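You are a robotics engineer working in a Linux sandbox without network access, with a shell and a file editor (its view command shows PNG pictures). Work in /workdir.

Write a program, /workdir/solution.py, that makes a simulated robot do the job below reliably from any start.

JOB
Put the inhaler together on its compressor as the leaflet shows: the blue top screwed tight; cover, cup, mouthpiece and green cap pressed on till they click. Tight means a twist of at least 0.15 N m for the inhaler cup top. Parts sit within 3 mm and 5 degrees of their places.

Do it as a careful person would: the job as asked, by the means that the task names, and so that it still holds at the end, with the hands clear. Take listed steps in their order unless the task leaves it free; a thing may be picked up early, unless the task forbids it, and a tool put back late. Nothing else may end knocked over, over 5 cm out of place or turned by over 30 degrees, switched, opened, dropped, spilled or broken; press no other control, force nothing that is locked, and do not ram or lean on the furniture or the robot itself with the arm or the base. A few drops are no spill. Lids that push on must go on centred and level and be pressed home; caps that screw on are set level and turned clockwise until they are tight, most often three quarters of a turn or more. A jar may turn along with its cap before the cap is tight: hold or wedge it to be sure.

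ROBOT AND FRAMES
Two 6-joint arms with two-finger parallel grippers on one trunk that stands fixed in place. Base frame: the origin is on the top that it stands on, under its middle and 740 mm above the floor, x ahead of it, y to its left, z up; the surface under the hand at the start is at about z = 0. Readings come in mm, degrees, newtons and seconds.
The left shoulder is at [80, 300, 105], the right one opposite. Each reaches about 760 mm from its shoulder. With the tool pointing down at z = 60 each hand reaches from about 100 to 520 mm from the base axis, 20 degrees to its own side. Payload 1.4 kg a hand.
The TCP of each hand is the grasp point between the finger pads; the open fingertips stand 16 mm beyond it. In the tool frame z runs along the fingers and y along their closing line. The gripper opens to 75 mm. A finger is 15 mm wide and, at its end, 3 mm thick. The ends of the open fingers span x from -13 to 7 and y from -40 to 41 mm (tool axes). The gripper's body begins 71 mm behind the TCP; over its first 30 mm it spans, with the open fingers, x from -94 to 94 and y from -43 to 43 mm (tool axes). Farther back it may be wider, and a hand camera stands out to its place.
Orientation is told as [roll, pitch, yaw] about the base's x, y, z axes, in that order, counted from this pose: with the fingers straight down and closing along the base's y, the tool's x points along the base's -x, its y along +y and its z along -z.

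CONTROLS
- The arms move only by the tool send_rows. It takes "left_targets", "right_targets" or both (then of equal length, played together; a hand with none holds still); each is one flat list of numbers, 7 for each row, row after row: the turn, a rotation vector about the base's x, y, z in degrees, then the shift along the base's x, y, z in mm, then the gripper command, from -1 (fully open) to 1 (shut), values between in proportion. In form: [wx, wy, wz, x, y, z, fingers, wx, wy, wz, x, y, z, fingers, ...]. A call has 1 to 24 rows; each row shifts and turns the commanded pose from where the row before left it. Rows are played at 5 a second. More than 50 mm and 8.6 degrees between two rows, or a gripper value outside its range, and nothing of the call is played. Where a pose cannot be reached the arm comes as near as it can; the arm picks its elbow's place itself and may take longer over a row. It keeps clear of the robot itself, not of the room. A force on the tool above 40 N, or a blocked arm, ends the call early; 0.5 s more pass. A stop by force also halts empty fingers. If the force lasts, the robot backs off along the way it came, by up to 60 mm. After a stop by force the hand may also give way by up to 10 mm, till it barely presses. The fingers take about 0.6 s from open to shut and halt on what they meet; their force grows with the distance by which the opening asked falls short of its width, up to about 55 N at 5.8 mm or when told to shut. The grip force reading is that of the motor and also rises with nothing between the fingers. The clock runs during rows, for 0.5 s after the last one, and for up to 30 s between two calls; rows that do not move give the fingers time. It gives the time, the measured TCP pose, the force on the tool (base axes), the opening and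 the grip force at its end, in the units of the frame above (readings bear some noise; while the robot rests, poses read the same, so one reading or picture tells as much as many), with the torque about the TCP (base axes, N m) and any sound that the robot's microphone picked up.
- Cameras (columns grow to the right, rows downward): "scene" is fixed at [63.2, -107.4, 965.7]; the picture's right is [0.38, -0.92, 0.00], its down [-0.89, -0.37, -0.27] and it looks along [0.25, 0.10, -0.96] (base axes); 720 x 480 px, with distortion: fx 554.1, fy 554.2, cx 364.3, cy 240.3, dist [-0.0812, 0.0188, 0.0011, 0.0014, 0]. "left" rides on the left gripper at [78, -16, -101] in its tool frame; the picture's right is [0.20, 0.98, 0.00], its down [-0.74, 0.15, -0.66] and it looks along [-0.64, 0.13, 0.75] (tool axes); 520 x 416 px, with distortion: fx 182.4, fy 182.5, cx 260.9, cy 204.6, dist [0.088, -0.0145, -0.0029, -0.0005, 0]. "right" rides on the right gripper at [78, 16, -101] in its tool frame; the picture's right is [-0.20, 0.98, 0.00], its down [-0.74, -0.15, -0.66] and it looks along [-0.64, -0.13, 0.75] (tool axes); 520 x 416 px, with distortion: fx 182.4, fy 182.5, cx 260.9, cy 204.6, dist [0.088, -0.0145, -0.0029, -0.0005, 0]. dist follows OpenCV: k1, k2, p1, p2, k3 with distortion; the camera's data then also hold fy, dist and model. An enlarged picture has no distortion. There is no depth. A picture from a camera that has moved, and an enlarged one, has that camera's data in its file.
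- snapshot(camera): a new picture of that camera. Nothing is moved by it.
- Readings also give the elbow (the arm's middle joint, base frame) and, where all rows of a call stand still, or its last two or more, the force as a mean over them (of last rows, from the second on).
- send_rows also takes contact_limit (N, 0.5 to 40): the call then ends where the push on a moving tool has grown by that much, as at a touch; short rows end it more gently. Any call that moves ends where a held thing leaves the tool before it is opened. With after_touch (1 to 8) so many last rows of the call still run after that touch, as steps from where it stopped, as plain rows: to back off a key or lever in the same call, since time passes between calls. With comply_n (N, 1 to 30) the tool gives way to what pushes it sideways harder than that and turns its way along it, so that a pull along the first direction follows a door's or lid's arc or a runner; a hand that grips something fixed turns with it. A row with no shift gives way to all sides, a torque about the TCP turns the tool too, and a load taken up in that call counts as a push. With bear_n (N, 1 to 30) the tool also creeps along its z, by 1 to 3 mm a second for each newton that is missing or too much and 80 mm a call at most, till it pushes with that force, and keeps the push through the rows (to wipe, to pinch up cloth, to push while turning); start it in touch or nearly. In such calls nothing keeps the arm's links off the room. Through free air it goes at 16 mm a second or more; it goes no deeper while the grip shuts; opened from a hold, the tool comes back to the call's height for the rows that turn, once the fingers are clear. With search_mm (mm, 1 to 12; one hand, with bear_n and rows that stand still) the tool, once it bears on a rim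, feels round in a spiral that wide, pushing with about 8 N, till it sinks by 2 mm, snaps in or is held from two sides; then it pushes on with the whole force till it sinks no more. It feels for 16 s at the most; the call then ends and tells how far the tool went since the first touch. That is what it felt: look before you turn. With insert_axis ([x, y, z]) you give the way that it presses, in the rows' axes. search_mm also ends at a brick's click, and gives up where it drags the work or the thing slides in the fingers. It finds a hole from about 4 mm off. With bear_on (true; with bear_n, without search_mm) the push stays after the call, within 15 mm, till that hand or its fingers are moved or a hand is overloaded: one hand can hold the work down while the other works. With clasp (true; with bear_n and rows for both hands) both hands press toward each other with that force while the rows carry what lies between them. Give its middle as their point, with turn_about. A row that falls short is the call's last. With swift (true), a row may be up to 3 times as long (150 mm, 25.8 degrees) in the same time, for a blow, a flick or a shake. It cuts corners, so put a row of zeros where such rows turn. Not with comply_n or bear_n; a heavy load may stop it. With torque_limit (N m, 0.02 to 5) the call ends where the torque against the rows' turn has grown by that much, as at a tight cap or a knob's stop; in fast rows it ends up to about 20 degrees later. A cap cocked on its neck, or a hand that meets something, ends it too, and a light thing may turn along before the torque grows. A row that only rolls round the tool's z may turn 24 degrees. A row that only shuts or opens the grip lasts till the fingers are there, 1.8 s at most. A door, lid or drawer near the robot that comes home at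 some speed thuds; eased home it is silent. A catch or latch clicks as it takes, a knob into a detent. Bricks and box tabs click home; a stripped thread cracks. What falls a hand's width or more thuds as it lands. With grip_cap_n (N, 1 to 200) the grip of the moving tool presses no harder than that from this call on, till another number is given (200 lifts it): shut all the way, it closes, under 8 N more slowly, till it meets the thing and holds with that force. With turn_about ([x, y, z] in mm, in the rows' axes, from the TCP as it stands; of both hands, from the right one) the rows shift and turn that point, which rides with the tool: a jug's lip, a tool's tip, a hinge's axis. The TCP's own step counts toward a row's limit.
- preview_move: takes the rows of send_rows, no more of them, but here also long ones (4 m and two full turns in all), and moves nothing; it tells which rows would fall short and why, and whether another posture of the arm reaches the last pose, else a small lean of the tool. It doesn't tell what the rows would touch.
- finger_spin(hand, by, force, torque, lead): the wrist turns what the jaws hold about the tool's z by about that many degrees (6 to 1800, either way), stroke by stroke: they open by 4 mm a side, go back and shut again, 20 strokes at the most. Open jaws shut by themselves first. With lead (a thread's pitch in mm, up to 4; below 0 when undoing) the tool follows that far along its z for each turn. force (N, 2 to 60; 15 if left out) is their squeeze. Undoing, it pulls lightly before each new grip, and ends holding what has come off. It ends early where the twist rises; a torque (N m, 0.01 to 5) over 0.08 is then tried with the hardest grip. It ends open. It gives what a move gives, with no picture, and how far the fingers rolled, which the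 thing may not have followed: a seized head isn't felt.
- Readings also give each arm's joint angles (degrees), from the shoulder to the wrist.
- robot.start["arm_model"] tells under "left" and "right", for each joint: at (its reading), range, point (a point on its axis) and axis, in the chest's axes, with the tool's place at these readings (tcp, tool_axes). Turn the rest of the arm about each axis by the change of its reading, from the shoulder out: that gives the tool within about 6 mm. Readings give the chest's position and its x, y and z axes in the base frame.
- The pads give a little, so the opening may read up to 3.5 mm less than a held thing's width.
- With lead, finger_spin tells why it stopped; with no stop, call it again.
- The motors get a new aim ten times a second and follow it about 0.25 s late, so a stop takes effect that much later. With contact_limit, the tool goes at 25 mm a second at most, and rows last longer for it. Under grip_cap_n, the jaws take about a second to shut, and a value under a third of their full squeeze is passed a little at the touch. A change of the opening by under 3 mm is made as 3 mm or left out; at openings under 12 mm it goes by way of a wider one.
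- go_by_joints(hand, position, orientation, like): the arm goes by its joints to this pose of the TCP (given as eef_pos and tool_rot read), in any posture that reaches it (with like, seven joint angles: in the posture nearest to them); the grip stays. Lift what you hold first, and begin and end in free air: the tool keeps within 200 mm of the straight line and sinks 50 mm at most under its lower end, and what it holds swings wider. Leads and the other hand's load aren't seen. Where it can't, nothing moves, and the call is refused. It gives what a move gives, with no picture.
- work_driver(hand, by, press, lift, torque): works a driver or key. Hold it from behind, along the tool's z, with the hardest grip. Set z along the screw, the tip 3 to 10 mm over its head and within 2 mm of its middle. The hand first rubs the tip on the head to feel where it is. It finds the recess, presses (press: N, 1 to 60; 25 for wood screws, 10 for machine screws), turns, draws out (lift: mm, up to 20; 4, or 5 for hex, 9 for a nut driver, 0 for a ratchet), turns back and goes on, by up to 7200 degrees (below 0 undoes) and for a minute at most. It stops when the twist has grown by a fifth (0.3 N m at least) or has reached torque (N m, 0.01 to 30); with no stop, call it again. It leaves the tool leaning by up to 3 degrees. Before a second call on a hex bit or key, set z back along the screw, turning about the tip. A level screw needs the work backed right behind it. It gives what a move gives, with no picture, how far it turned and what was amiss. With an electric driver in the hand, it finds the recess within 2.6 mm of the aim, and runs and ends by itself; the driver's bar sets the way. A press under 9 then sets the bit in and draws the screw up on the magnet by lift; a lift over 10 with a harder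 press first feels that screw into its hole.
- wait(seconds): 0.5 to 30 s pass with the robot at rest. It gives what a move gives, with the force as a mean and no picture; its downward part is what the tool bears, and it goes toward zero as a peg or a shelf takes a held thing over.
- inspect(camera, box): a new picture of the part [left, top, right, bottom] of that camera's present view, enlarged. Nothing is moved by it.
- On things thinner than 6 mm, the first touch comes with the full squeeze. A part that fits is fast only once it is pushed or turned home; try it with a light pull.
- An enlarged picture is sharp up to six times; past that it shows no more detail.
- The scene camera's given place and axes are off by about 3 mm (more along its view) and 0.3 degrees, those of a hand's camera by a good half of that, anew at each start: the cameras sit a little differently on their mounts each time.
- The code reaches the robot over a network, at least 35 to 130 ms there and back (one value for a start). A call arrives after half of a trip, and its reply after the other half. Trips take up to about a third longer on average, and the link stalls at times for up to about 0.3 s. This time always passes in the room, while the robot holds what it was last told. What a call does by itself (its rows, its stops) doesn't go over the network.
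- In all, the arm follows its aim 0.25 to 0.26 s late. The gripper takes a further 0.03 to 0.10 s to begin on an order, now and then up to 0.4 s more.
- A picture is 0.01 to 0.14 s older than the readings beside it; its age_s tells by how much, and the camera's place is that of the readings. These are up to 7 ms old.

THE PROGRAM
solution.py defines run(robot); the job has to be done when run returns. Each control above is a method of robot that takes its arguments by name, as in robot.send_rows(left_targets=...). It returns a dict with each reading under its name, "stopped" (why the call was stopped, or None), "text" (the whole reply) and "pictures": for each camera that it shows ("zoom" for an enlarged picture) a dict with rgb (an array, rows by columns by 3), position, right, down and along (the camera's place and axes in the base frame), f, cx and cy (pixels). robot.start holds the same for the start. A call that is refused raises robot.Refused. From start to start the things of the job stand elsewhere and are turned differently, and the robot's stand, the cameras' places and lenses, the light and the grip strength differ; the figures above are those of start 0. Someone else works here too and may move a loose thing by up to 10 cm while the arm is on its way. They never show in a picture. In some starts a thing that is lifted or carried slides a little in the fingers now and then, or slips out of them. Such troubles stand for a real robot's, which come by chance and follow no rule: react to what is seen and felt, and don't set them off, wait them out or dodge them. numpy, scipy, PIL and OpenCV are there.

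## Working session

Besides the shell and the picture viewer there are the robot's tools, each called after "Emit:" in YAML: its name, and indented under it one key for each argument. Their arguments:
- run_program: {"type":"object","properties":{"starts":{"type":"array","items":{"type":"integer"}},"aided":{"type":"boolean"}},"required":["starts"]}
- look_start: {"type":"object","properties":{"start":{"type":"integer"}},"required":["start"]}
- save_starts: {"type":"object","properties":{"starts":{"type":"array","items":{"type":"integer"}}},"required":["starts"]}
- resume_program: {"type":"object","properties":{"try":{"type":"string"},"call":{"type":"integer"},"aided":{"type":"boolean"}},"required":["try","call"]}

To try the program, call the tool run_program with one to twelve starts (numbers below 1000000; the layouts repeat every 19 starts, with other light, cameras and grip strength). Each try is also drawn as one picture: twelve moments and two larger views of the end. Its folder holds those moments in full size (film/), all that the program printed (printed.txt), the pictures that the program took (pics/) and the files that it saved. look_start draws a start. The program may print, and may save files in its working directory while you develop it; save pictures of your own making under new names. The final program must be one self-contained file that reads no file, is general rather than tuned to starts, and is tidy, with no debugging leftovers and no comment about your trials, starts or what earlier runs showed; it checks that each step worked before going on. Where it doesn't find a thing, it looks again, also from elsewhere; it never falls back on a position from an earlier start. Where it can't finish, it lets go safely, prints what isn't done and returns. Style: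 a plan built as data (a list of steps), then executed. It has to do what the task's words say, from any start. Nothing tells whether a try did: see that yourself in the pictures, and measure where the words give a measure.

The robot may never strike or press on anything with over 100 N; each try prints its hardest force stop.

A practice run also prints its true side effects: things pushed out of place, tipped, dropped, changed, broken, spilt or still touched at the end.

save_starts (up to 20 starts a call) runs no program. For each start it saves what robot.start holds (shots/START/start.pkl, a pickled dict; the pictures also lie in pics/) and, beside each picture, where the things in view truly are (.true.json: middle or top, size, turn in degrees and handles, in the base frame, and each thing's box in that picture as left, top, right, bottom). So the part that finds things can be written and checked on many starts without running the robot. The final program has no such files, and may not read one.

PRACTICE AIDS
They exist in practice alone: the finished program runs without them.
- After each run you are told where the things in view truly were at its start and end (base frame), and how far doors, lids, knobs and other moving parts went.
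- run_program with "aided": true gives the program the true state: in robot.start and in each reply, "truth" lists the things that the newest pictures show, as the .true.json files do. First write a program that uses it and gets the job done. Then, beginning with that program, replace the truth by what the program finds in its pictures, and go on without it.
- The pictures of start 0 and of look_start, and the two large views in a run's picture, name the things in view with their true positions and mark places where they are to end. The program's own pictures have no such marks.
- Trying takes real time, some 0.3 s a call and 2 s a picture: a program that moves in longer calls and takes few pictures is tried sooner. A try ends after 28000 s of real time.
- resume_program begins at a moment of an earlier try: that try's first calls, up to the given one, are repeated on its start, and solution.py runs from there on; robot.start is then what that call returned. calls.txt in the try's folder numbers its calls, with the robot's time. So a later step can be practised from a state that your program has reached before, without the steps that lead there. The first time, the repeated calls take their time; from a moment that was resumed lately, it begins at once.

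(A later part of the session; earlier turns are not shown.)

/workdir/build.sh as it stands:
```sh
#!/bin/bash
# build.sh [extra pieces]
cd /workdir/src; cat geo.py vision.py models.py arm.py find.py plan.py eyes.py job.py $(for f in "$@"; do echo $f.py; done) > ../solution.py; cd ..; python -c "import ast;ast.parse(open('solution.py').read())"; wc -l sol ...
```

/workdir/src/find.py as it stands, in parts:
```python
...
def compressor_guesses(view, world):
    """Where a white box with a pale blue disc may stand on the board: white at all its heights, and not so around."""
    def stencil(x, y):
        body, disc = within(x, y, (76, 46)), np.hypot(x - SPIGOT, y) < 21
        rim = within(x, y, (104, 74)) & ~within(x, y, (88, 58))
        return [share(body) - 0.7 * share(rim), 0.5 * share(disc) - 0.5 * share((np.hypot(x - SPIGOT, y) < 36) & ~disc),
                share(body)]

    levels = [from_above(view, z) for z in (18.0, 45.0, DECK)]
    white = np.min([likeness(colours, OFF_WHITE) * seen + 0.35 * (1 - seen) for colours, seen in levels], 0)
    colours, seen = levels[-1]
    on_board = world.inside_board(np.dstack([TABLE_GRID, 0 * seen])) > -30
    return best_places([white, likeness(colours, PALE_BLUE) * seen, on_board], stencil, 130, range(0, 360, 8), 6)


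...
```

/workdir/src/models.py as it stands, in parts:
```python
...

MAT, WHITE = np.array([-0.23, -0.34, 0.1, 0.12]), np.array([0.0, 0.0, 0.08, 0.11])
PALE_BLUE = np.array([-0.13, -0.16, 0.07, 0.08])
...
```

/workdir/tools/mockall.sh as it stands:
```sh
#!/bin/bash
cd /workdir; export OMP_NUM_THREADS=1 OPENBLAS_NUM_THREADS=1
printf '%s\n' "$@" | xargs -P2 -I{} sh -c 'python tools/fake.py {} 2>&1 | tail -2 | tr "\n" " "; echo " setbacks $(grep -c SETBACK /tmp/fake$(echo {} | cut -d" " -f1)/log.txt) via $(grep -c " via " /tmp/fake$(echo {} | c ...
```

```bash
cd /workdir && sed -i 's/OFF_WHITE/WHITE/' src/find.py && sed -i 's/np.array(\[0.0, 0.0, 0.08, 0.11\])$/np.array([0.0, 0.0, 0.104, 0.143])/' src/models.py && sed -n 5,6p src/models.py && for f in geo vision models arm find plan eyes job; do awk -v f=$f 'length>120{print f":"FNR":"length": "$0}' src/$f.py; done; cat src/debug.py | head -120; ./build.sh debug && time tools/mockall.sh 0 2 7 11 "12 0.03 1" 15
```

```text
MAT, WHITE = np.array([-0.23, -0.34, 0.1, 0.12]), np.array([0.0, 0.0, 0.104, 0.143])
PALE_BLUE = np.array([-0.13, -0.16, 0.07, 0.08])


# ================================================================ development only
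import pickle, time, traceback
np.set_printoptions(precision=1, suppress=True, linewidth=200)
LOG = open('log.txt', 'w'); T0 = time.time(); STATE = dict(n=0, tag='', truth={}, fits=[], rig=None)
KEY={'compressor':'compr','filter':'felt','cover':'cover','cup':'medic','cone':'cone','top':'cup top','mouthpiece':'mouth','cap':'valve','board':'board','leaflet':'leaflet'}
def log(*a):
    print(f"[{STATE['rig'].readings['t'] if STATE['rig'] else 0:6.1f}]", *a, file=LOG, flush=True)
def true_of(name):
    for k, o in STATE['truth'].items():
        if KEY[name] in k: return f"{name} true {o['centre']} yaw {o['yaw']} tilt {o['tilt']} z {o['foot_top_z']}"
_call = Rig.call
def call(self, control, **kw):
    STATE['rig'] = self
    r = _call(self, control, **kw)
    STATE['text'] = r['text'] if control == 'send_rows' else STATE.get('text')
    for o in r.get('truth') or (): STATE['truth'][o['name']] = o
    if r.get('heard') or r.get('stopped'):
        log('   >>', control, r.get('stopped'), r.get('heard'))
    return r
Rig.call = call
def overlay(view, things, name, text=''):
    sc = 1.0 if view.f[0] > 400 else 1.5
    im = cv2.resize(view.rgb[..., ::-1], None, fx=sc, fy=sc, interpolation=cv2.INTER_CUBIC).copy()
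    for shape, T in things:
        e = visible_edges(view, shape, T, [(s, P) for s, P in things if s is not shape])
        for p, k in zip((view.project(e[:, :3]) + 0.5) * sc - 0.5, e[:, 9]):
            cv2.circle(im, tuple(np.round(p * 16).astype(int)), 14, [(0,0,255),(0,255,0),(255,0,255),(0,255,255)][int(k)], -1, cv2.LINE_AA, 4)
    if view.eye[2] < 400: im = im[::-1, ::-1].copy()
    STATE['n'] += 1
    for col, th in (((0,0,0),3), ((255,255,255),1)): cv2.putText(im, f"{STATE['n']} {name} {text}", (3, 18), 0, .6, col, th, cv2.LINE_AA)
    cv2.imwrite(f"ov{STATE['n']:03d}.jpg", im)
    return f"ov{STATE['n']:03d}"
def hook(owner, name, after):
    f = owner[name] if isinstance(owner, dict) else getattr(owner, name)
    def g(*a, **k):
        t = time.time(); r = f(*a, **k); after(r, time.time() - t, *a, **k); return r
    if isinstance(owner, dict): owner[name] = g
    else: setattr(owner, name, g)
_view = Eyes.view
def view_(self, *a, **k):
    STATE['view'] = v = _view(self, *a, **k); return v
Eyes.view = view_
def tilt(T): return angle(T[:3, 2], UP)
def a_rec(r, dt, view, world, name, spot, *a, **k):
    if r.T is None: return log(' recognise', name, 'nothing')
    log(' recognise', name, f'{r.score:.2f}', apply(r.T, PARTS[name].shape.centre), f'tilt {tilt(r.T):.0f} dir {bearing(r.T[:3,2]):.0f} {dt:.1f}s', overlay(view, [(SHAPES[name], r.T)], name, f'{r.score:.2f}'), true_of(name) or '')
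hook(globals(), 'recognise', a_rec)
_fit = fit
def fit(items, *a, **k):
    r = _fit(items, *a, **k); STATE.setdefault('sups', []).append(r.support); STATE['prev'] = STATE.get('fit', (r,))[0]; STATE['fit'] = (r, items); STATE['fits'] = [f for f in STATE['fits'] if f[1] is items] + [(r, items)]; return r
def fit_pics(tag):
    r, items = STATE['fit']; views = []
    for it in items:
        if not any(it[0] is v for v in views): views.append(it[0])
    return ' '.join(overlay(v, [(s, r.move @ T) for w, s, T, _ in items if w is v], tag, f'{r.support:.2f}') for v in views)
def a_cor(ok, dt, self, arm, items, others, pivot, noise, enough=0, sign=-1):
    STATE['fit'] = max(STATE['fits'], key=lambda f: f[0].evidence); STATE['fits'] = []
    res = STATE['fit'][0]; tag = 'above' if sign > 0 else 'wide' if noise[0] > 1 else 'close'
    log(' ', tag, arm.hand[0], 'ok' if ok else 'FAIL', f'sup {res.support:.2f} n {res.count:.0f}', apply(res.move, pivot) - pivot, turn_of(res.move[:3, :3]), 'err', arm.error, fit_pics(tag))
hook(Eyes, 'correct', a_cor)
def a_grip(r, dt, self, arm, view=None):
    res, items = STATE['fit']; T = items[0][2]; R = arm.tool[:3, :3]; sups = '/'.join(f"{s:.2f}" for s in STATE['sups'][:2]) + '/'
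    if len(STATE['sups']) > 2: sups += 'MULTI'
    res = res._replace(support=max(STATE['sups']))
    res = res._replace(move=arm.tool @ arm.held.grip @ inv(T)); STATE['fit'] = res, items
    log('  grip', arm.held.name, f'sup {sups}{res.support:.2f} n {res.count:.0f}', (arm.held.grip - STATE['grip0'])[:3, 3], turn_of(arm.held.grip[:3, :3] @ STATE['grip0'][:3, :3].T), 'op', arm.read('opening'), arm.read('finger_force'), fit_pics('grip') if view is None or res.support < .4 else '')
hook(Eyes, 'check_grip', a_grip)
_cg = Eyes.check_grip
def cg(self, arm, view=None):
    STATE['sups'] = []; STATE['grip0'] = arm.held.grip; _cg(self, arm, view)
Eyes.check_grip = cg
def a_plan(m, dt, world, arms, name, **k):
    G = inv(m.start) @ m.pick
    log('plan', name, m.arm.hand, 'final' if m.final else f'via {m.goal[:3,3]} tilt {tilt(m.goal):.0f}', f'w {m.width} alpha {angle(G[:3,2], -UP):.0f} h {G[2,3]:.0f} q', m.arm.joints_at(m.pick).round().astype(int), m.arm.joints_at(m.goal @ inv(m.start) @ m.pick).round().astype(int), f'{dt:.1f}s')
hook(globals(), 'plan_move', a_plan)
hook(globals(), 'plan_drop', lambda m, dt, world, arm: log('DROP', arm.held.name, m.goal[:3, 3], f'tilt {tilt(m.goal):.0f} unseen {arm.held.unseen}'))
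def a_turn(m, dt, world, arms, name):
    G = inv(m.start) @ m.pick
    log('turn', name, m.arm.hand, m.final, f'sweep {m.sweep:.0f} w {m.width} alpha {angle(G[:3,2], -UP):.0f} h {G[2,3]:.0f} q', m.arm.joints_at(m.pick).round().astype(int), m.arm.joints_at(m.goal @ inv(m.start) @ m.pick).round().astype(int), f'{dt:.1f}s')
hook(globals(), 'plan_turn', a_turn)
hook(globals(), 'route', lambda r, dt, *a, **k: log(' route', len(r), f'{dt:.1f}s') if dt > 2 else None)
def true_centre(name):
    return next((o for k, o in STATE['truth'].items() if KEY[name] in k), None)
def snapshot_of(eyes, arm, tag):
    return dict(tag=tag, hand=arm.hand, name=arm.held.name, grip=arm.held.grip, tool=arm.tool, mount=eyes.mounts[arm.hand], opening=arm.read('opening'), cast=eyes.casts[arm.hand], pics=list(STATE['pics'][-(2 if tag == 'seat' else 1):]), places=dict(eyes.world.places), fitted=list(eyes.world.fitted), part=true_centre(arm.held.name), comp=true_centre('compressor'))
STATE['pics'] = []; DUMP = []
_picture = Rig.picture
def picture(self, camera, box=None):
    p = _picture(self, camera, box)
    if camera != 'scene': STATE['pics'] = STATE['pics'][-1:] + [p]
    return p
Rig.picture = picture
def a_seat(_, dt, self, arm, name):
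    h = arm.tool @ arm.held.grip; seat = self.world.seat(name); err = ''
    o, c = true_centre(name), true_centre('compressor')
    if o and c:
        pts = PARTS[name].points; mid = (pts.min(0) + pts.max(0)) / 2
        true_seat = apply(pose(spin(2, c['yaw']), (*c['centre'][:2], 0)), PARTS[name].seat[:3, 3])
        e = apply(h, mid) - seat[:3, 3] - (np.array(o['centre']) - true_seat)
        ahead = unit((seat[:3, 3] - apply(arm.tool, self.mounts[arm.hand][:3, 3])) * (1, 1, 0))
        err = f"ERR {e @ ahead:.1f} {e @ np.cross(UP, ahead):.1f} {e[2]:.1f} truetilt {o['tilt']}" + (f" trueyaw {wrap(o['yaw'] - c['yaw']):.1f}" if name == 'mouthpiece' else '')
    log('seat', name, 'miss', h[:3, 3] - seat[:3, 3], f'tilt {angle(h[:3,2], seat[:3,2]):.1f}', f'yaw {wrap(bearing(h[:3,0]) - bearing(seat[:3,0])):.1f}' if name == 'mouthpiece' else '', err)
    STATE['last_seat'] = snapshot_of(self, arm, 'seat')
def dump(x):
    if STATE['truth']:
        with open('dump.pkl', 'ab') as f: pickle.dump(x, f)
def a_trim(_, dt, self, point, goal, within):
    log('  trim' if self.held else '  atpick', apply(self.tool, point) - goal, 'F', np.array(self.read('contact_force')))
hook(Arm, 'trim', a_trim)
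_ch = Arm.check_hold
def ch(self):
    held = self.held
    try: _ch(self)
    except Setback:
        v = STATE['job'].eyes.view(self.hand, around(self.tool[:3, 3], 35))
        log('  lost', held.name, 'op', self.read('opening'), 'want', held.width, overlay(v, [(SHAPES[held.name], self.tool @ held.grip)], 'lost'), true_of(held.name)); raise
Arm.check_hold = ch
hook(Eyes, 'sight_seat', a_seat)
2453 solution.py
The inhaler is put together. layout 2: 429 s, 195 calls, real 39 s  setbacks 1 via 1
The inhaler is put together. layout 0: 433 s, 208 calls, real 40 s  setbacks 1 via 2
The inhaler is put together. layout 11: 400 s, 175 calls, real 27 s  setbacks 1 via 0
The inhaler is put together. layout 7: 529 s, 236 calls, real 47 s  setbacks 1 via 3
The inhaler is put together. layout 12: 492 s, 222 calls, real 42 s  setbacks 3 via 1
The inhaler is put together. layout 15: 433 s, 201 calls, real 43 s  setbacks 1 via 1
real	2m12.025s
user	3m51.089s
sys	0m8.005s
```

```bash
cd /workdir && ./build.sh && rm -rf src_bak_029 && cp -r src src_bak_029 && grep -n -i -E "open\(|pickle|debug|start [0-9]|trial|layout" solution.py | head; tail -5 solution.py
```

```text
2282 solution.py
    except MISHAPS as mishap:
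        print(f"Stopped: {mishap}.")
    job.stand_down()
    left = [name for name, _ in PLAN if name not in job.world.fitted]
    print("Not fitted: " + ", ".join(left) if left else "The inhaler is put together.")
```

Emit:
run_program:
  starts: [100,101,102,103,104,105,106,107,108,109,110,111]
  aided: false

```text
start 100: the program ran to its end; ended at 1067 s after 563 calls; force stops 0; side effects: none; picture: runs/029_start100/film.png
truly, at the start (base frame, mm): inhaler compressor middle [369.0, 54.0, 49.0], turned -97.0 degrees; felt air filter middle [216.0, 23.0, 19.0], turned 167.0 degrees; mist jet cone middle [410.0, 205.0, 31.0], turned 147.0 degrees; air filter cover middle [336.0, 278.0, 19.0], turned -21.0 degrees; inhaler medicine cup middle [120.0, -135.0, 19.0], turned 8.0 degrees; inhaler cup top middle [365.0, -229.0, 29.0], turned -87.0 degrees; inhaler mouthpiece middle [454.0, -82.0, 20.0], turned -69.0 degrees; air valve cap middle [276.0, 342.0, 7.0], turned 61.0 degrees; blue work board middle [337.0, 5.0, 11.0], turned -87.0 degrees; inhaler leaflet middle [608.0, -37.0, 133.0], turned -91.0 degrees
truly, at the end (base frame, mm): inhaler compressor middle [369.0, 55.0, 49.0], turned -97.0 degrees; mist jet cone middle [365.0, 15.0, 115.0], turned -101.0 degrees; air filter cover middle [375.0, 100.0, 89.0], turned -179.0 degrees; inhaler medicine cup middle [365.0, 15.0, 100.0], turned 20.0 degrees; inhaler cup top middle [365.0, 15.0, 136.0], turned -48.0 degrees; inhaler mouthpiece middle [346.0, 17.0, 164.0], turned -97.0 degrees; air valve cap middle [365.0, 15.0, 185.0], turned 128.0 degrees
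truly, parts that move: left sliding door slides from 0 (shut) to 519 (open) mm: 519 at the start, 519 to 519 on the way, 519 at the end
mouthpiece: the mouthpiece isn't in the hand; trying again
mouthpiece: the right arm stopped: stopped in row 7 (right hand): the held thing left the tool; the commanded pose is now the measured one; trying again
mouthpiece: out of the right arm's reach; trying again
The inhaler is put together.

start 101: the program ran to its end; ended at 1205 s after 667 calls; force stops 0; side effects: none; picture: runs/029_start101/film.png
truly, at the start (base frame, mm): inhaler compressor middle [339.0, 10.0, 49.0], turned -90.0 degrees; felt air filter middle [251.0, -25.0, 19.0], turned -106.0 degrees; mist jet cone middle [424.0, 168.0, 31.0], turned 46.0 degrees; air filter cover middle [290.0, 198.0, 21.0], turned 164.0 degrees; inhaler medicine cup middle [282.0, -222.0, 27.0], turned -120.0 degrees; inhaler cup top middle [454.0, -295.0, 21.0], turned 2.0 degrees; inhaler mouthpiece middle [445.0, 51.0, 20.0], turned -148.0 degrees; air valve cap middle [178.0, 313.0, 7.0], turned -108.0 degrees; blue work board middle [339.0, 10.0, 11.0], turned -90.0 degrees; inhaler leaflet middle [611.0, 37.0, 133.0], turned -89.0 degrees
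truly, at the end (base frame, mm): inhaler compressor middle [339.0, 10.0, 49.0], turned -90.0 degrees; air filter cover middle [339.0, 56.0, 89.0], turned 89.0 degrees; inhaler cup top middle [339.0, -30.0, 136.0], turned -129.0 degrees; inhaler mouthpiece middle [320.0, -30.0, 164.0], turned -90.0 degrees; air valve cap middle [339.0, -30.0, 185.0], turned 27.0 degrees
truly, parts that move: left sliding door slides from 0 (shut) to 519 (open) mm: 519 at the start, 519 to 519 on the way, 519 at the end
The inhaler is put together.

start 102: the program ran to its end; ended at 538 s after 295 calls; force stops 0; side effects: none; picture: runs/029_start102/film.png
truly, at the start (base frame, mm): inhaler compressor middle [380.0, 41.0, 49.0], turned -86.0 degrees; felt air filter middle [126.0, 238.0, 9.0], turned -92.0 degrees; mist jet cone middle [306.0, 225.0, 31.0], turned 118.0 degrees; air filter cover middle [148.0, 170.0, 20.0], turned 169.0 degrees; inhaler medicine cup middle [196.0, -18.0, 27.0], turned 59.0 degrees; inhaler cup top middle [408.0, -240.0, 29.0], turned -66.0 degrees; inhaler mouthpiece middle [316.0, -135.0, 20.0], turned 53.0 degrees; air valve cap middle [157.0, 352.0, 7.0], turned 135.0 degrees; inhaler leaflet middle [561.0, 40.0, 133.0], turned -90.0 degrees; blue work board middle [289.0, 10.0, 11.0], turned -90.0 degrees
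truly, at the end (base frame, mm): inhaler compressor middle [380.0, 41.0, 49.0], turned -86.0 degrees; felt air filter middle [127.0, 333.0, 9.0], turned 82.0 degrees; mist jet cone middle [306.0, 225.0, 31.0], turned 118.0 degrees; air filter cover middle [148.0, 170.0, 20.0], turned 169.0 degrees; inhaler medicine cup middle [196.0, -18.0, 27.0], turned 59.0 degrees; inhaler cup top middle [408.0, -240.0, 29.0], turned -66.0 degrees; inhaler mouthpiece middle [316.0, -135.0, 20.0], turned 53.0 degrees; air valve cap middle [157.0, 352.0, 7.0], turned 135.0 degrees
filter: no way to take the filter to its place; trying again
filter: no way to take the filter to its place; trying again
filter: no way to take the filter to its place; trying again
filter: no way to take the filter to its place; trying again
filter: no way to take the filter to its place; trying again
filter: no way to take the filter to its place; trying again
filter: no way to take the filter to its place; trying again
filter: no way to take the filter to its place; trying again
filter: not found: filter; trying again
Stopped: the filter could not be fitted.
Not fitted: filter, cover, cup, cone, top, mouthpiece, cap

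start 103: the program ran to its end; ended at 1102 s after 602 calls; force stops 0; side effects: none; picture: runs/029_start103/film.png
truly, at the start (base frame, mm): inhaler compressor middle [396.0, 27.0, 49.0], turned -92.0 degrees; felt air filter middle [251.0, -98.0, 19.0], turned 95.0 degrees; mist jet cone middle [444.0, 187.0, 31.0], turned 91.0 degrees; air filter cover middle [212.0, 109.0, 21.0], turned 120.0 degrees; inhaler medicine cup middle [272.0, 14.0, 27.0], turned 176.0 degrees; inhaler cup top middle [440.0, -244.0, 29.0], turned -68.0 degrees; inhaler mouthpiece middle [315.0, -118.0, 20.0], turned -175.0 degrees; air valve cap middle [203.0, 220.0, 15.0], turned -114.0 degrees; blue work board middle [331.0, -7.0, 11.0], turned -86.0 degrees; inhaler leaflet middle [605.0, 30.0, 133.0], turned -91.0 degrees
truly, at the end (base frame, mm): inhaler compressor middle [376.0, 44.0, 49.0], turned -115.0 degrees; mist jet cone middle [359.0, 8.0, 115.0], turned 112.0 degrees; air filter cover middle [396.0, 86.0, 89.0], turned -145.0 degrees; inhaler medicine cup middle [359.0, 8.0, 100.0], turned -179.0 degrees; inhaler cup top middle [359.0, 8.0, 136.0], turned -108.0 degrees; inhaler mouthpiece middle [342.0, 16.0, 164.0], turned -116.0 degrees; air valve cap middle [359.0, 8.0, 185.0], turned -79.0 degrees
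truly, parts that move: left sliding door slides from 0 (shut) to 519 (open) mm: 519 at the start, 519 to 519 on the way, 519 at the end
filter: the filter has slid in the fingers; trying again
filter: the filter has slid in the fingers; trying again
top: the top isn't in the hand; trying again
top: the left arm fell short; trying again
top: the compressor isn't where it was; trying again
The inhaler is put together.

start 104: the program ran to its end; ended at 798 s after 423 calls; force stops 0; side effects: none; picture: runs/029_start104/film.png
truly, at the start (base frame, mm): inhaler compressor middle [392.0, 101.0, 49.0], turned 104.0 degrees; felt air filter middle [248.0, 14.0, 19.0], turned -174.0 degrees; mist jet cone middle [392.0, 243.0, 31.0], turned -22.0 degrees; air filter cover middle [220.0, 273.0, 21.0], turned 173.0 degrees; inhaler medicine cup middle [216.0, 79.0, 27.0], turned -87.0 degrees; inhaler cup top middle [363.0, -171.0, 26.0], turned 144.0 degrees; inhaler mouthpiece middle [393.0, -82.0, 20.0], turned -20.0 degrees; air valve cap middle [206.0, 372.0, 12.0], turned 65.0 degrees; blue work board middle [339.0, 110.0, 11.0], turned -90.0 degrees; inhaler leaflet middle [604.0, 57.0, 133.0], turned -87.0 degrees
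truly, at the end (base frame, mm): inhaler compressor middle [392.0, 101.0, 49.0], turned 104.0 degrees; mist jet cone middle [383.0, 140.0, 115.0], turned -23.0 degrees; air filter cover middle [403.0, 56.0, 89.0], turned 22.0 degrees; inhaler medicine cup middle [383.0, 140.0, 100.0], turned 88.0 degrees; inhaler cup top middle [383.0, 140.0, 136.0], turned -143.0 degrees; inhaler mouthpiece middle [401.0, 144.0, 164.0], turned 104.0 degrees; air valve cap middle [383.0, 140.0, 185.0], turned -59.0 degrees
truly, parts that move: left sliding door slides from 0 (shut) to 519 (open) mm: 519 at the start, 519 to 519 on the way, 519 at the end
The inhaler is put together.

start 105: the program ran to its end; ended at 1292 s after 709 calls; force stops 0; side effects: none; picture: runs/029_start105/film.png
truly, at the start (base frame, mm): inhaler compressor middle [354.0, 21.0, 49.0], turned -54.0 degrees; felt air filter middle [220.0, 244.0, 19.0], turned 64.0 degrees; mist jet cone middle [463.0, 163.0, 31.0], turned -58.0 degrees; air filter cover middle [442.0, 253.0, 21.0], turned -2.0 degrees; inhaler medicine cup middle [241.0, -220.0, 27.0], turned -49.0 degrees; inhaler cup top middle [391.0, -235.0, 29.0], turned 20.0 degrees; inhaler mouthpiece middle [375.0, -160.0, 20.0], turned 109.0 degrees; air valve cap middle [240.0, 370.0, 7.0], turned 75.0 degrees; blue work board middle [339.0, 10.0, 11.0], turned -90.0 degrees; inhaler leaflet middle [617.0, 58.0, 133.0], turned -91.0 degrees
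truly, at the end (base frame, mm): inhaler compressor middle [354.0, 22.0, 49.0], turned -54.0 degrees; mist jet cone middle [377.0, -10.0, 115.0], turned -111.0 degrees; air filter cover middle [327.0, 59.0, 89.0], turned -146.0 degrees; inhaler medicine cup middle [378.0, -10.0, 100.0], turned -57.0 degrees; inhaler cup top middle [378.0, -10.0, 136.0], turned 56.0 degrees; inhaler mouthpiece middle [363.0, -22.0, 163.0], turned -53.0 degrees; air valve cap middle [377.0, -10.0, 185.0], turned 170.0 degrees
truly, parts that move: left sliding door slides from 0 (shut) to 519 (open) mm: 519 at the start, 519 to 519 on the way, 519 at the end
mouthpiece: the right arm stopped: stopped in row 4 (right hand): the arm was blocked; the commanded pose is now the measured one; trying again
cap: the cap has slid in the fingers; trying again
cap: the left arm stopped: out of reach; trying again
The inhaler is put together.

start 106: the program ran to its end; ended at 869 s after 499 calls; force stops 0; side effects: none; picture: runs/029_start106/film.png
truly, at the start (base frame, mm): inhaler compressor middle [348.0, 175.0, 49.0], turned 83.0 degrees; felt air filter middle [208.0, 11.0, 19.0], turned -2.0 degrees; mist jet cone middle [406.0, 307.0, 31.0], turned 106.0 degrees; air filter cover middle [459.0, 340.0, 21.0], turned -66.0 degrees; inhaler medicine cup middle [262.0, -15.0, 27.0], turned 14.0 degrees; inhaler cup top middle [424.0, -209.0, 21.0], turned -44.0 degrees; inhaler mouthpiece middle [364.0, -89.0, 20.0], turned -22.0 degrees; air valve cap middle [251.0, 373.0, 15.0], turned 35.0 degrees; blue work board middle [339.0, 110.0, 11.0], turned -90.0 degrees; inhaler leaflet middle [616.0, -21.0, 133.0], turned -90.0 degrees
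truly, at the end (base frame, mm): inhaler compressor middle [349.0, 175.0, 49.0], turned 83.0 degrees; mist jet cone middle [354.0, 215.0, 115.0], turned 98.0 degrees; air filter cover middle [343.0, 129.0, 89.0], turned -88.0 degrees; inhaler medicine cup middle [354.0, 214.0, 100.0], turned 114.0 degrees; inhaler cup top middle [354.0, 214.0, 136.0], turned -7.0 degrees; inhaler mouthpiece middle [372.0, 212.0, 164.0], turned 83.0 degrees; air valve cap middle [354.0, 214.0, 185.0], turned -73.0 degrees
truly, parts that move: left sliding door slides from 0 (shut) to 519 (open) mm: 519 at the start, 519 to 519 on the way, 519 at the end
The inhaler is put together.

start 107: the program ran to its end; ended at 914 s after 511 calls; force stops 0; side effects: none; picture: runs/029_start107/film.png
truly, at the start (base frame, mm): inhaler compressor middle [397.0, -21.0, 49.0], turned 84.0 degrees; felt air filter middle [174.0, 116.0, 9.0], turned 92.0 degrees; mist jet cone middle [362.0, 125.0, 31.0], turned 47.0 degrees; air filter cover middle [263.0, 172.0, 21.0], turned 176.0 degrees; inhaler medicine cup middle [244.0, 95.0, 27.0], turned -170.0 degrees; inhaler cup top middle [335.0, -232.0, 29.0], turned -36.0 degrees; inhaler mouthpiece middle [427.0, -171.0, 20.0], turned -130.0 degrees; air valve cap middle [216.0, 283.0, 12.0], turned 136.0 degrees; blue work board middle [339.0, 10.0, 11.0], turned -90.0 degrees; inhaler leaflet middle [612.0, -60.0, 133.0], turned -89.0 degrees
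truly, at the end (base frame, mm): inhaler compressor middle [397.0, -21.0, 49.0], turned 84.0 degrees; mist jet cone middle [401.0, 19.0, 115.0], turned 115.0 degrees; air filter cover middle [392.0, -67.0, 89.0], turned -85.0 degrees; inhaler medicine cup middle [401.0, 19.0, 100.0], turned 177.0 degrees; inhaler cup top middle [401.0, 19.0, 136.0], turned 4.0 degrees; inhaler mouthpiece middle [420.0, 17.0, 164.0], turned 83.0 degrees; air valve cap middle [402.0, 19.0, 185.0], turned 58.0 degrees
truly, parts that move: left sliding door slides from 0 (shut) to 519 (open) mm: 519 at the start, 519 to 519 on the way, 519 at the end
The inhaler is put together.

start 108: the program ran to its end; ended at 976 s after 566 calls; force stops 0; side effects: none; picture: runs/029_start108/film.png
truly, at the start (base frame, mm): inhaler compressor middle [342.0, -39.0, 49.0], turned 165.0 degrees; felt air filter middle [249.0, 111.0, 19.0], turned 105.0 degrees; mist jet cone middle [414.0, 177.0, 31.0], turned 75.0 degrees; air filter cover middle [422.0, 251.0, 21.0], turned 93.0 degrees; inhaler medicine cup middle [207.0, 36.0, 27.0], turned 169.0 degrees; inhaler cup top middle [444.0, -220.0, 29.0], turned 136.0 degrees; inhaler mouthpiece middle [353.0, -188.0, 20.0], turned -137.0 degrees; air valve cap middle [283.0, 332.0, 7.0], turned -147.0 degrees; blue work board middle [339.0, 13.0, 11.0], turned -90.0 degrees; inhaler leaflet middle [621.0, 44.0, 133.0], turned -90.0 degrees
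truly, at the end (base frame, mm): inhaler compressor middle [343.0, -39.0, 49.0], turned 165.0 degrees; mist jet cone middle [304.0, -28.0, 115.0], turned 75.0 degrees; air filter cover middle [387.0, -51.0, 89.0], turned 48.0 degrees; inhaler medicine cup middle [304.0, -29.0, 100.0], turned 73.0 degrees; inhaler cup top middle [304.0, -29.0, 136.0], turned -150.0 degrees; inhaler mouthpiece middle [309.0, -11.0, 164.0], turned 166.0 degrees; air valve cap middle [304.0, -29.0, 185.0], turned -103.0 degrees
truly, parts that move: left sliding door slides from 0 (shut) to 519 (open) mm: 519 at the start, 519 to 519 on the way, 519 at the end
cap: the cap can't be lined up; trying again
The inhaler is put together.

start 109: the program ran to its end; ended at 970 s after 592 calls; force stops 0; side effects: none; picture: runs/029_start109/film.png
truly, at the start (base frame, mm): inhaler compressor middle [368.0, 50.0, 49.0], turned -97.0 degrees; felt air filter middle [176.0, -127.0, 9.0], turned 91.0 degrees; mist jet cone middle [436.0, -68.0, 31.0], turned -176.0 degrees; air filter cover middle [223.0, 113.0, 21.0], turned 154.0 degrees; inhaler medicine cup middle [288.0, -231.0, 27.0], turned 64.0 degrees; inhaler cup top middle [453.0, -264.0, 29.0], turned 7.0 degrees; inhaler mouthpiece middle [354.0, -147.0, 20.0], turned -66.0 degrees; air valve cap middle [244.0, 215.0, 15.0], turned 124.0 degrees; blue work board middle [339.0, -28.0, 11.0], turned -91.0 degrees; inhaler leaflet middle [619.0, -37.0, 133.0], turned -91.0 degrees
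truly, at the end (base frame, mm): inhaler compressor middle [368.0, 50.0, 49.0], turned -97.0 degrees; air filter cover middle [374.0, 96.0, 89.0], turned -138.0 degrees; inhaler medicine cup middle [363.0, 10.0, 100.0], turned -174.0 degrees; inhaler cup top middle [363.0, 10.0, 136.0], turned 60.0 degrees; inhaler mouthpiece middle [345.0, 13.0, 164.0], turned -97.0 degrees; air valve cap middle [363.0, 10.0, 185.0], turned 88.0 degrees
truly, parts that move: left sliding door slides from 0 (shut) to 519 (open) mm: 519 at the start, 519 to 519 on the way, 519 at the end
The inhaler is put together.

start 110: the program ran to its end; ended at 1060 s after 591 calls; force stops 0; side effects: none; picture: runs/029_start110/film.png
truly, at the start (base frame, mm): inhaler compressor middle [339.0, 60.0, 49.0], turned -90.0 degrees; felt air filter middle [183.0, 216.0, 9.0], turned -84.0 degrees; mist jet cone middle [428.0, 108.0, 31.0], turned -74.0 degrees; air filter cover middle [404.0, 318.0, 21.0], turned -65.0 degrees; inhaler medicine cup middle [265.0, -142.0, 27.0], turned -9.0 degrees; inhaler cup top middle [477.0, -253.0, 21.0], turned -64.0 degrees; inhaler mouthpiece middle [366.0, -129.0, 20.0], turned 23.0 degrees; air valve cap middle [233.0, 316.0, 15.0], turned -73.0 degrees; blue work board middle [339.0, 60.0, 11.0], turned -90.0 degrees; inhaler leaflet middle [588.0, 40.0, 133.0], turned -90.0 degrees
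truly, at the end (base frame, mm): inhaler compressor middle [339.0, 61.0, 49.0], turned -90.0 degrees; mist jet cone middle [338.0, 20.0, 115.0], turned -26.0 degrees; air filter cover middle [339.0, 107.0, 89.0], turned -138.0 degrees; inhaler medicine cup middle [339.0, 21.0, 100.0], turned -141.0 degrees; inhaler cup top middle [339.0, 21.0, 136.0], turned 7.0 degrees; inhaler mouthpiece middle [321.0, 21.0, 164.0], turned -91.0 degrees; air valve cap middle [339.0, 21.0, 185.0], turned -134.0 degrees
truly, parts that move: left sliding door slides from 0 (shut) to 519 (open) mm: 519 at the start, 519 to 519 on the way, 519 at the end
The inhaler is put together.

start 111: the program ran to its end; ended at 991 s after 525 calls; force stops 0; side effects: none; picture: runs/029_start111/film.png
truly, at the start (base frame, mm): inhaler compressor middle [326.0, -112.0, 49.0], turned -92.0 degrees; felt air filter middle [238.0, -45.0, 19.0], turned 68.0 degrees; mist jet cone middle [414.0, 41.0, 31.0], turned 86.0 degrees; air filter cover middle [190.0, 112.0, 19.0], turned -84.0 degrees; inhaler medicine cup middle [242.0, -281.0, 27.0], turned 2.0 degrees; inhaler cup top middle [396.0, -401.0, 25.0], turned 101.0 degrees; inhaler mouthpiece middle [429.0, -38.0, 20.0], turned -69.0 degrees; air valve cap middle [170.0, 206.0, 7.0], turned -159.0 degrees; blue work board middle [326.0, -112.0, 11.0], turned -92.0 degrees; inhaler leaflet middle [605.0, -70.0, 133.0], turned -87.0 degrees
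truly, at the end (base frame, mm): inhaler compressor middle [326.0, -112.0, 49.0], turned -92.0 degrees; mist jet cone middle [325.0, -152.0, 115.0], turned -175.0 degrees; air filter cover middle [328.0, -66.0, 89.0], turned -160.0 degrees; inhaler medicine cup middle [325.0, -152.0, 100.0], turned -80.0 degrees; inhaler cup top middle [325.0, -152.0, 136.0], turned -111.0 degrees; inhaler mouthpiece middle [306.0, -151.0, 164.0], turned -92.0 degrees; air valve cap middle [325.0, -151.0, 185.0], turned -116.0 degrees
truly, parts that move: left sliding door slides from 0 (shut) to 519 (open) mm: 519 at the start, 519 to 519 on the way, 519 at the end
The inhaler is put together.
```

View /workdir/runs/029_start102/film.png

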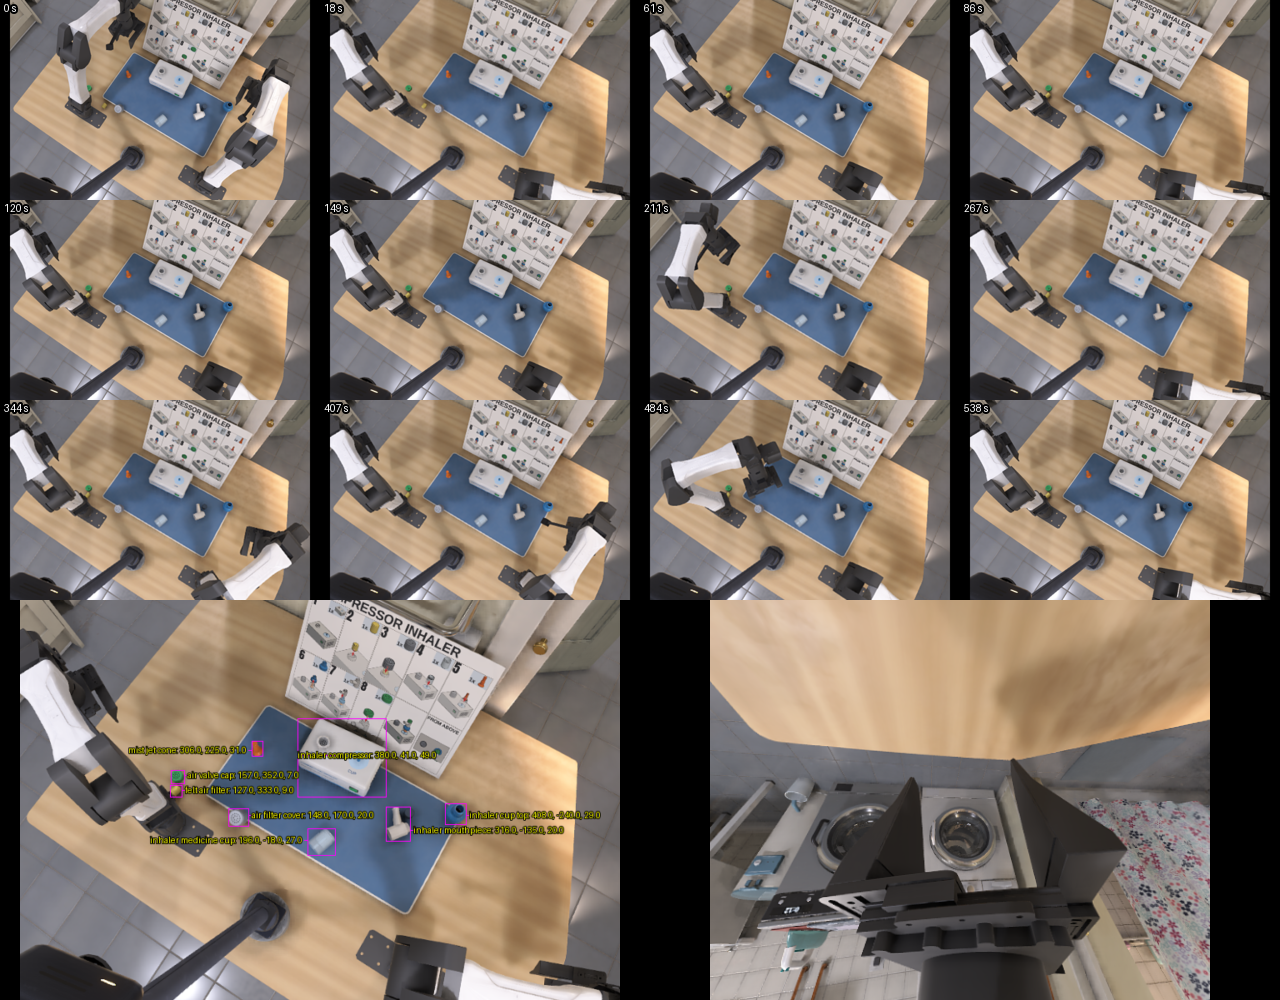

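View /workdir/runs/029_start103/film.png

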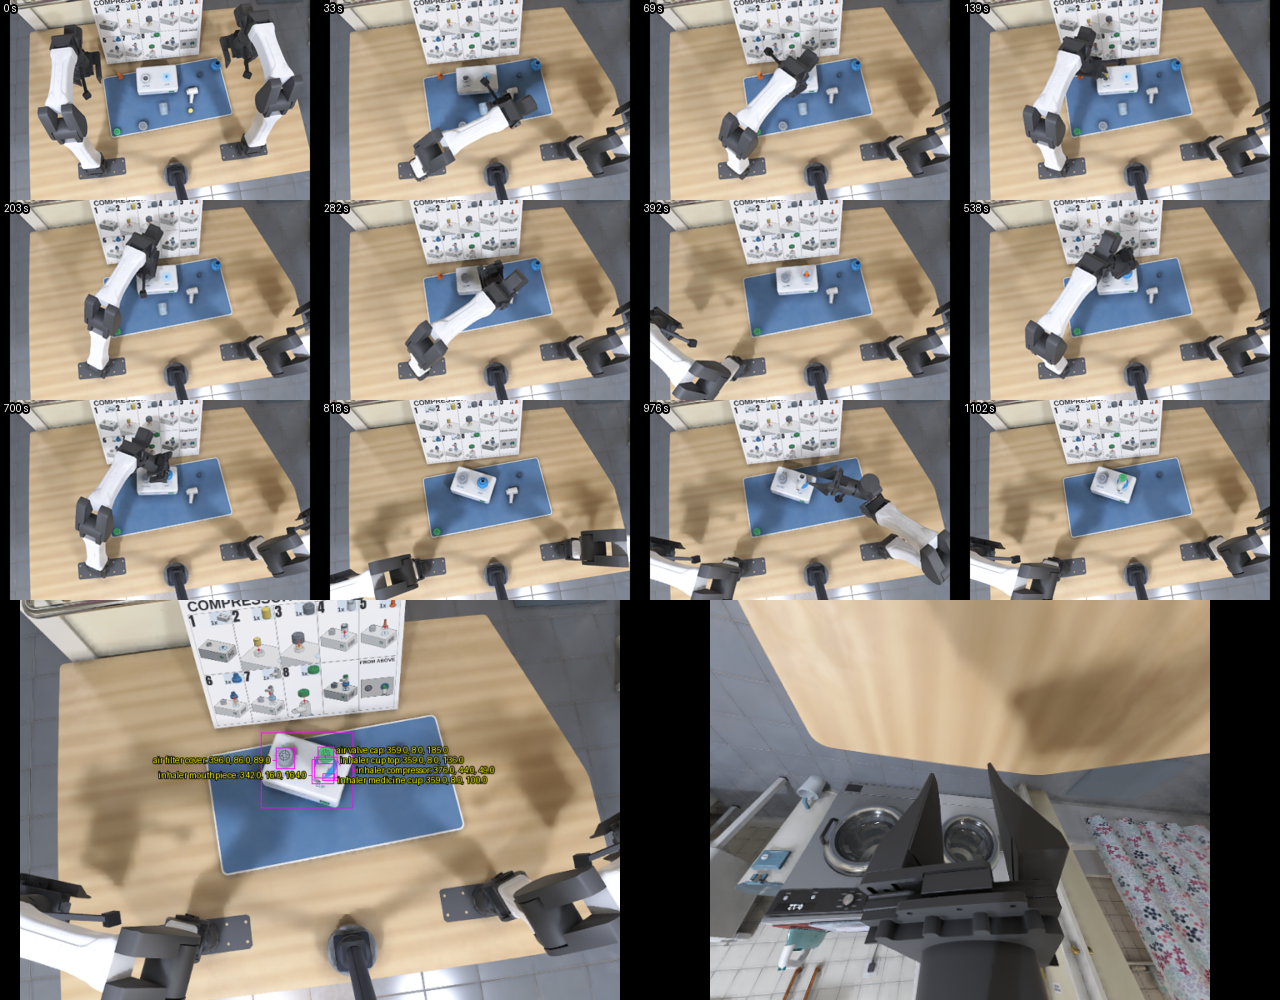

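```bash
cd /workdir && ls runs/029_start102 runs/029_start102/film; head -40 runs/029_start102/calls.txt | cut -c1-200; ls runs/029_start102/pics | head -40; cat tools/fake.py | head -80
```

```text
runs/029_start102:
calls.txt
film
film.png
pics
printed.txt
solution.py

runs/029_start102/film:
00_0s.png
01_18s.png
02_61s.png
03_86s.png
04_120s.png
05_149s.png
06_211s.png
07_267s.png
08_344s.png
09_407s.png
10_484s.png
11_538s.png
1 0.8 s go_by_joints
2 6.0 s send_rows
3 6.7 s go_by_joints
4 12.1 s send_rows
5 12.2 s snapshot
6 13.3 s inspect
7 14.1 s inspect
8 14.7 s inspect
9 15.3 s inspect
10 16.2 s inspect
11 16.8 s inspect
12 18.0 s inspect
13 18.7 s inspect
14 34.3 s send_rows
15 35.1 s go_by_joints
16 35.2 s snapshot
17 36.6 s inspect
18 36.9 s inspect
19 42.6 s send_rows
20 43.4 s go_by_joints
21 43.5 s snapshot
22 43.6 s inspect
23 44.2 s inspect
24 55.0 s send_rows
25 56.2 s send_rows
26 56.3 s snapshot
27 56.5 s inspect
28 57.0 s inspect
29 60.0 s send_rows
30 60.8 s go_by_joints
31 60.9 s snapshot
32 61.0 s inspect
33 64.9 s send_rows
34 65.7 s go_by_joints
35 65.7 s snapshot
36 65.9 s inspect
37 77.3 s send_rows
38 78.5 s send_rows
39 81.9 s send_rows
40 82.7 s go_by_joints
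000_left.json
000_left.png
000_right.json
000_right.png
000_scene.json
000_scene.png
007_scene.json
007_scene.png
008_zoom.json
008_zoom.png
009_zoom.json
009_zoom.png
010_zoom.json
010_zoom.png
011_zoom.json
011_zoom.png
012_zoom.json
012_zoom.png
013_zoom.json
013_zoom.png
014_zoom.json
014_zoom.png
016_zoom.json
016_zoom.png
020_left.json
020_left.png
021_zoom.json
021_zoom.png
022_zoom.json
022_zoom.png
026_scene.json
026_scene.png
027_zoom.json
027_zoom.png
028_zoom.json
028_zoom.png
032_scene.json
032_scene.png
033_zoom.json
033_zoom.png
"""fake.py LAYOUT [trouble 0..1] [seed]: run solution.py's control flow on a mock robot (no real vision)."""
import sys, pickle, os, random, time
L = int(sys.argv[1]); TROUBLE = float(sys.argv[2]) if len(sys.argv) > 2 else 0; random.seed(sys.argv[-1])
src = open('/workdir/solution.py').read(); os.makedirs(f'/tmp/fake{L}', exist_ok=True); os.chdir(f'/tmp/fake{L}')
G = {'__name__': 'x'}; exec(compile(src, 'solution.py', 'exec'), G); globals().update({k: v for k, v in G.items() if k not in ('print', '__name__', 'time')})
start = pickle.load(open(f'/workdir/shots/{L}/start.pkl', 'rb')); TRUE = pickle.load(open(f'/workdir/worlds/{L}.pkl', 'rb'))
bad = lambda p=1.0: random.random() < TROUBLE * p
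class Fake:
    class Refused(Exception): pass
    def __init__(s):
        s.start = start; s.r = {k: v for k, v in start.items() if k != 'pictures'}; s.strokes = 0; s.calls = 0
        s.T = {h: pose(Rotation.from_euler('xyz', start[f'{h}_tool_rot'], degrees=True).as_matrix() @ TOOL_DOWN, start[f'{h}_eef_pos']) for h in SIDE}
        s.mount = {h: inv(s.T[h]) @ View(start['pictures'][h]).told for h in SIDE}
    def reply(s, **k):
        s.calls += 1
        for h, T in s.T.items():
            s.r[f'{h}_eef_pos'] = T[:3, 3].tolist(); s.r[f'{h}_tool_rot'] = Rotation.from_matrix(T[:3, :3] @ TOOL_DOWN).as_euler('xyz', degrees=True).tolist()
        return {**s.r, 'stopped': None, 'heard': None, 'text': '', **k}
    def go_by_joints(s, hand, position, orientation):
        s.T[hand] = pose(Rotation.from_euler('xyz', orientation, degrees=True).as_matrix() @ TOOL_DOWN, position); return s.reply()
    def send_rows(s, left_targets=None, right_targets=None, **k):
        h = 'left' if left_targets else 'right'; rows = np.reshape(left_targets or right_targets, (-1, 7)); extra = {}
        assert len(rows) <= 24 and np.abs(rows[:, 6]).max() <= 1 and np.linalg.norm(rows[:, :3], axis=1).max() < 8.6 and np.linalg.norm(rows[:, 3:6], axis=1).max() < 50, rows
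        for r in rows: s.T[h] = pose(turn(r[:3]) @ s.T[h][:3, :3], s.T[h][:3, 3] + r[3:6])
        s.r['t'] += len(rows) / 5 + .5; want = (1 - rows[-1, 6]) * 37.5
        fr = {}; f = sys._getframe()
        while f: fr.setdefault(f.f_code.co_name, f.f_locals); f = f.f_back
        if want > 1: s.r[f'{h}_opening'] = want; s.r[f'{h}_ft_torque'] = [0, 0, 0]
        elif 'grip_cap_n' in k: s.r[f'{h}_opening'] = 0 if bad(3) and 'press' not in fr else fr['grasp']['move'].width - 1.2 if 'grasp' in fr else s.r[f'{h}_opening'] if 'press' in fr or 'recover' in fr else 42.4
        elif bad(.1): s.r[f'{h}_opening'] = 0; extra['stopped'] = 'the held thing left the tool'
        if 'torque_limit' in k and 'screw_on' in fr:
            s.strokes += 1; s.r[f'{h}_ft_torque'] = [0, 0, .5 * (s.strokes > 12)]
            if s.strokes > 12 and s.strokes % 2: extra['stopped'] = 'torque'
        if fr.get('press', {}).get('force', 0) == 6 and not bad(3): extra['heard'] = 'snap'
        if bad(.05): extra['stopped'] = 'force'
        return s.reply(**extra)
    def snapshot(s, camera, box=None):
        p = dict(start['pictures'][camera])
        if camera in SIDE:
            T = s.T[camera] @ s.mount[camera]; p.update(right=T[:3, 0], down=T[:3, 1], along=T[:3, 2], position=T[:3, 3])
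        return {'pictures': {camera: p}, 'stopped': None}
    def inspect(s, camera, box):
        assert box[0] >= -1e-6 and box[1] >= -1e-6 and box[2] > box[0] and box[3] > box[1], box
        return s.snapshot(camera)
def ffit(items, motions, pivot, others=(), searches=2, start=0):
    return Fit(np.eye(4), 0.1 if bad() else 0.6, 100, motions.T @ motions * .2)
G['_fit' if '_fit' in G else 'fit'] = ffit
G['overlay'] = lambda *a, **k: ''
G['recognise'] = lambda view, world, name, spot, *a: Sighting(TRUE[name], .7) if name in TRUE and not bad() and np.linalg.norm((apply(TRUE[name], PARTS[name].shape.centre) - spot)[:2]) < 40 else Sighting(None, 0.0)
G['part_spots'] = lambda view, world, name, h=20: [apply(TRUE[name], PARTS[name].shape.centre)] if name in TRUE else []
G['find_board'] = lambda view: None if bad(3) else (TRUE['board'], np.eye(4))
G['compressor_guesses'] = lambda *a: [TRUE['compressor']]
G['find_leaflet'] = lambda *a: TRUE['leaflet']
_ai = Arm.__init__
def ai(self, *a): _ai(self, *a); self.slack *= 0; self.droop *= 0
Arm.__init__ = ai
_lg = Job.let_go
def lg(self, arm):
    TRUE[arm.held.name] = arm.tool @ arm.held.grip; _lg(self, arm)
Job.let_go = lg
_fos = Eyes.find_on_seat
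def fos(self, *a):
    name = a[1]; r = _fos(self, *a)
    return r if TRUE[name][2, 3] > DECK - 20 or any(x.held for x in self.rig.arms.values()) else Sighting(None, 0.25)
Eyes.find_on_seat = fos
t = time.time(); R = Fake(); G['run'](R); print(f"layout {L}: {R.r['t']:.0f} s, {R.calls} calls, real {time.time() - t:.0f} s")
```

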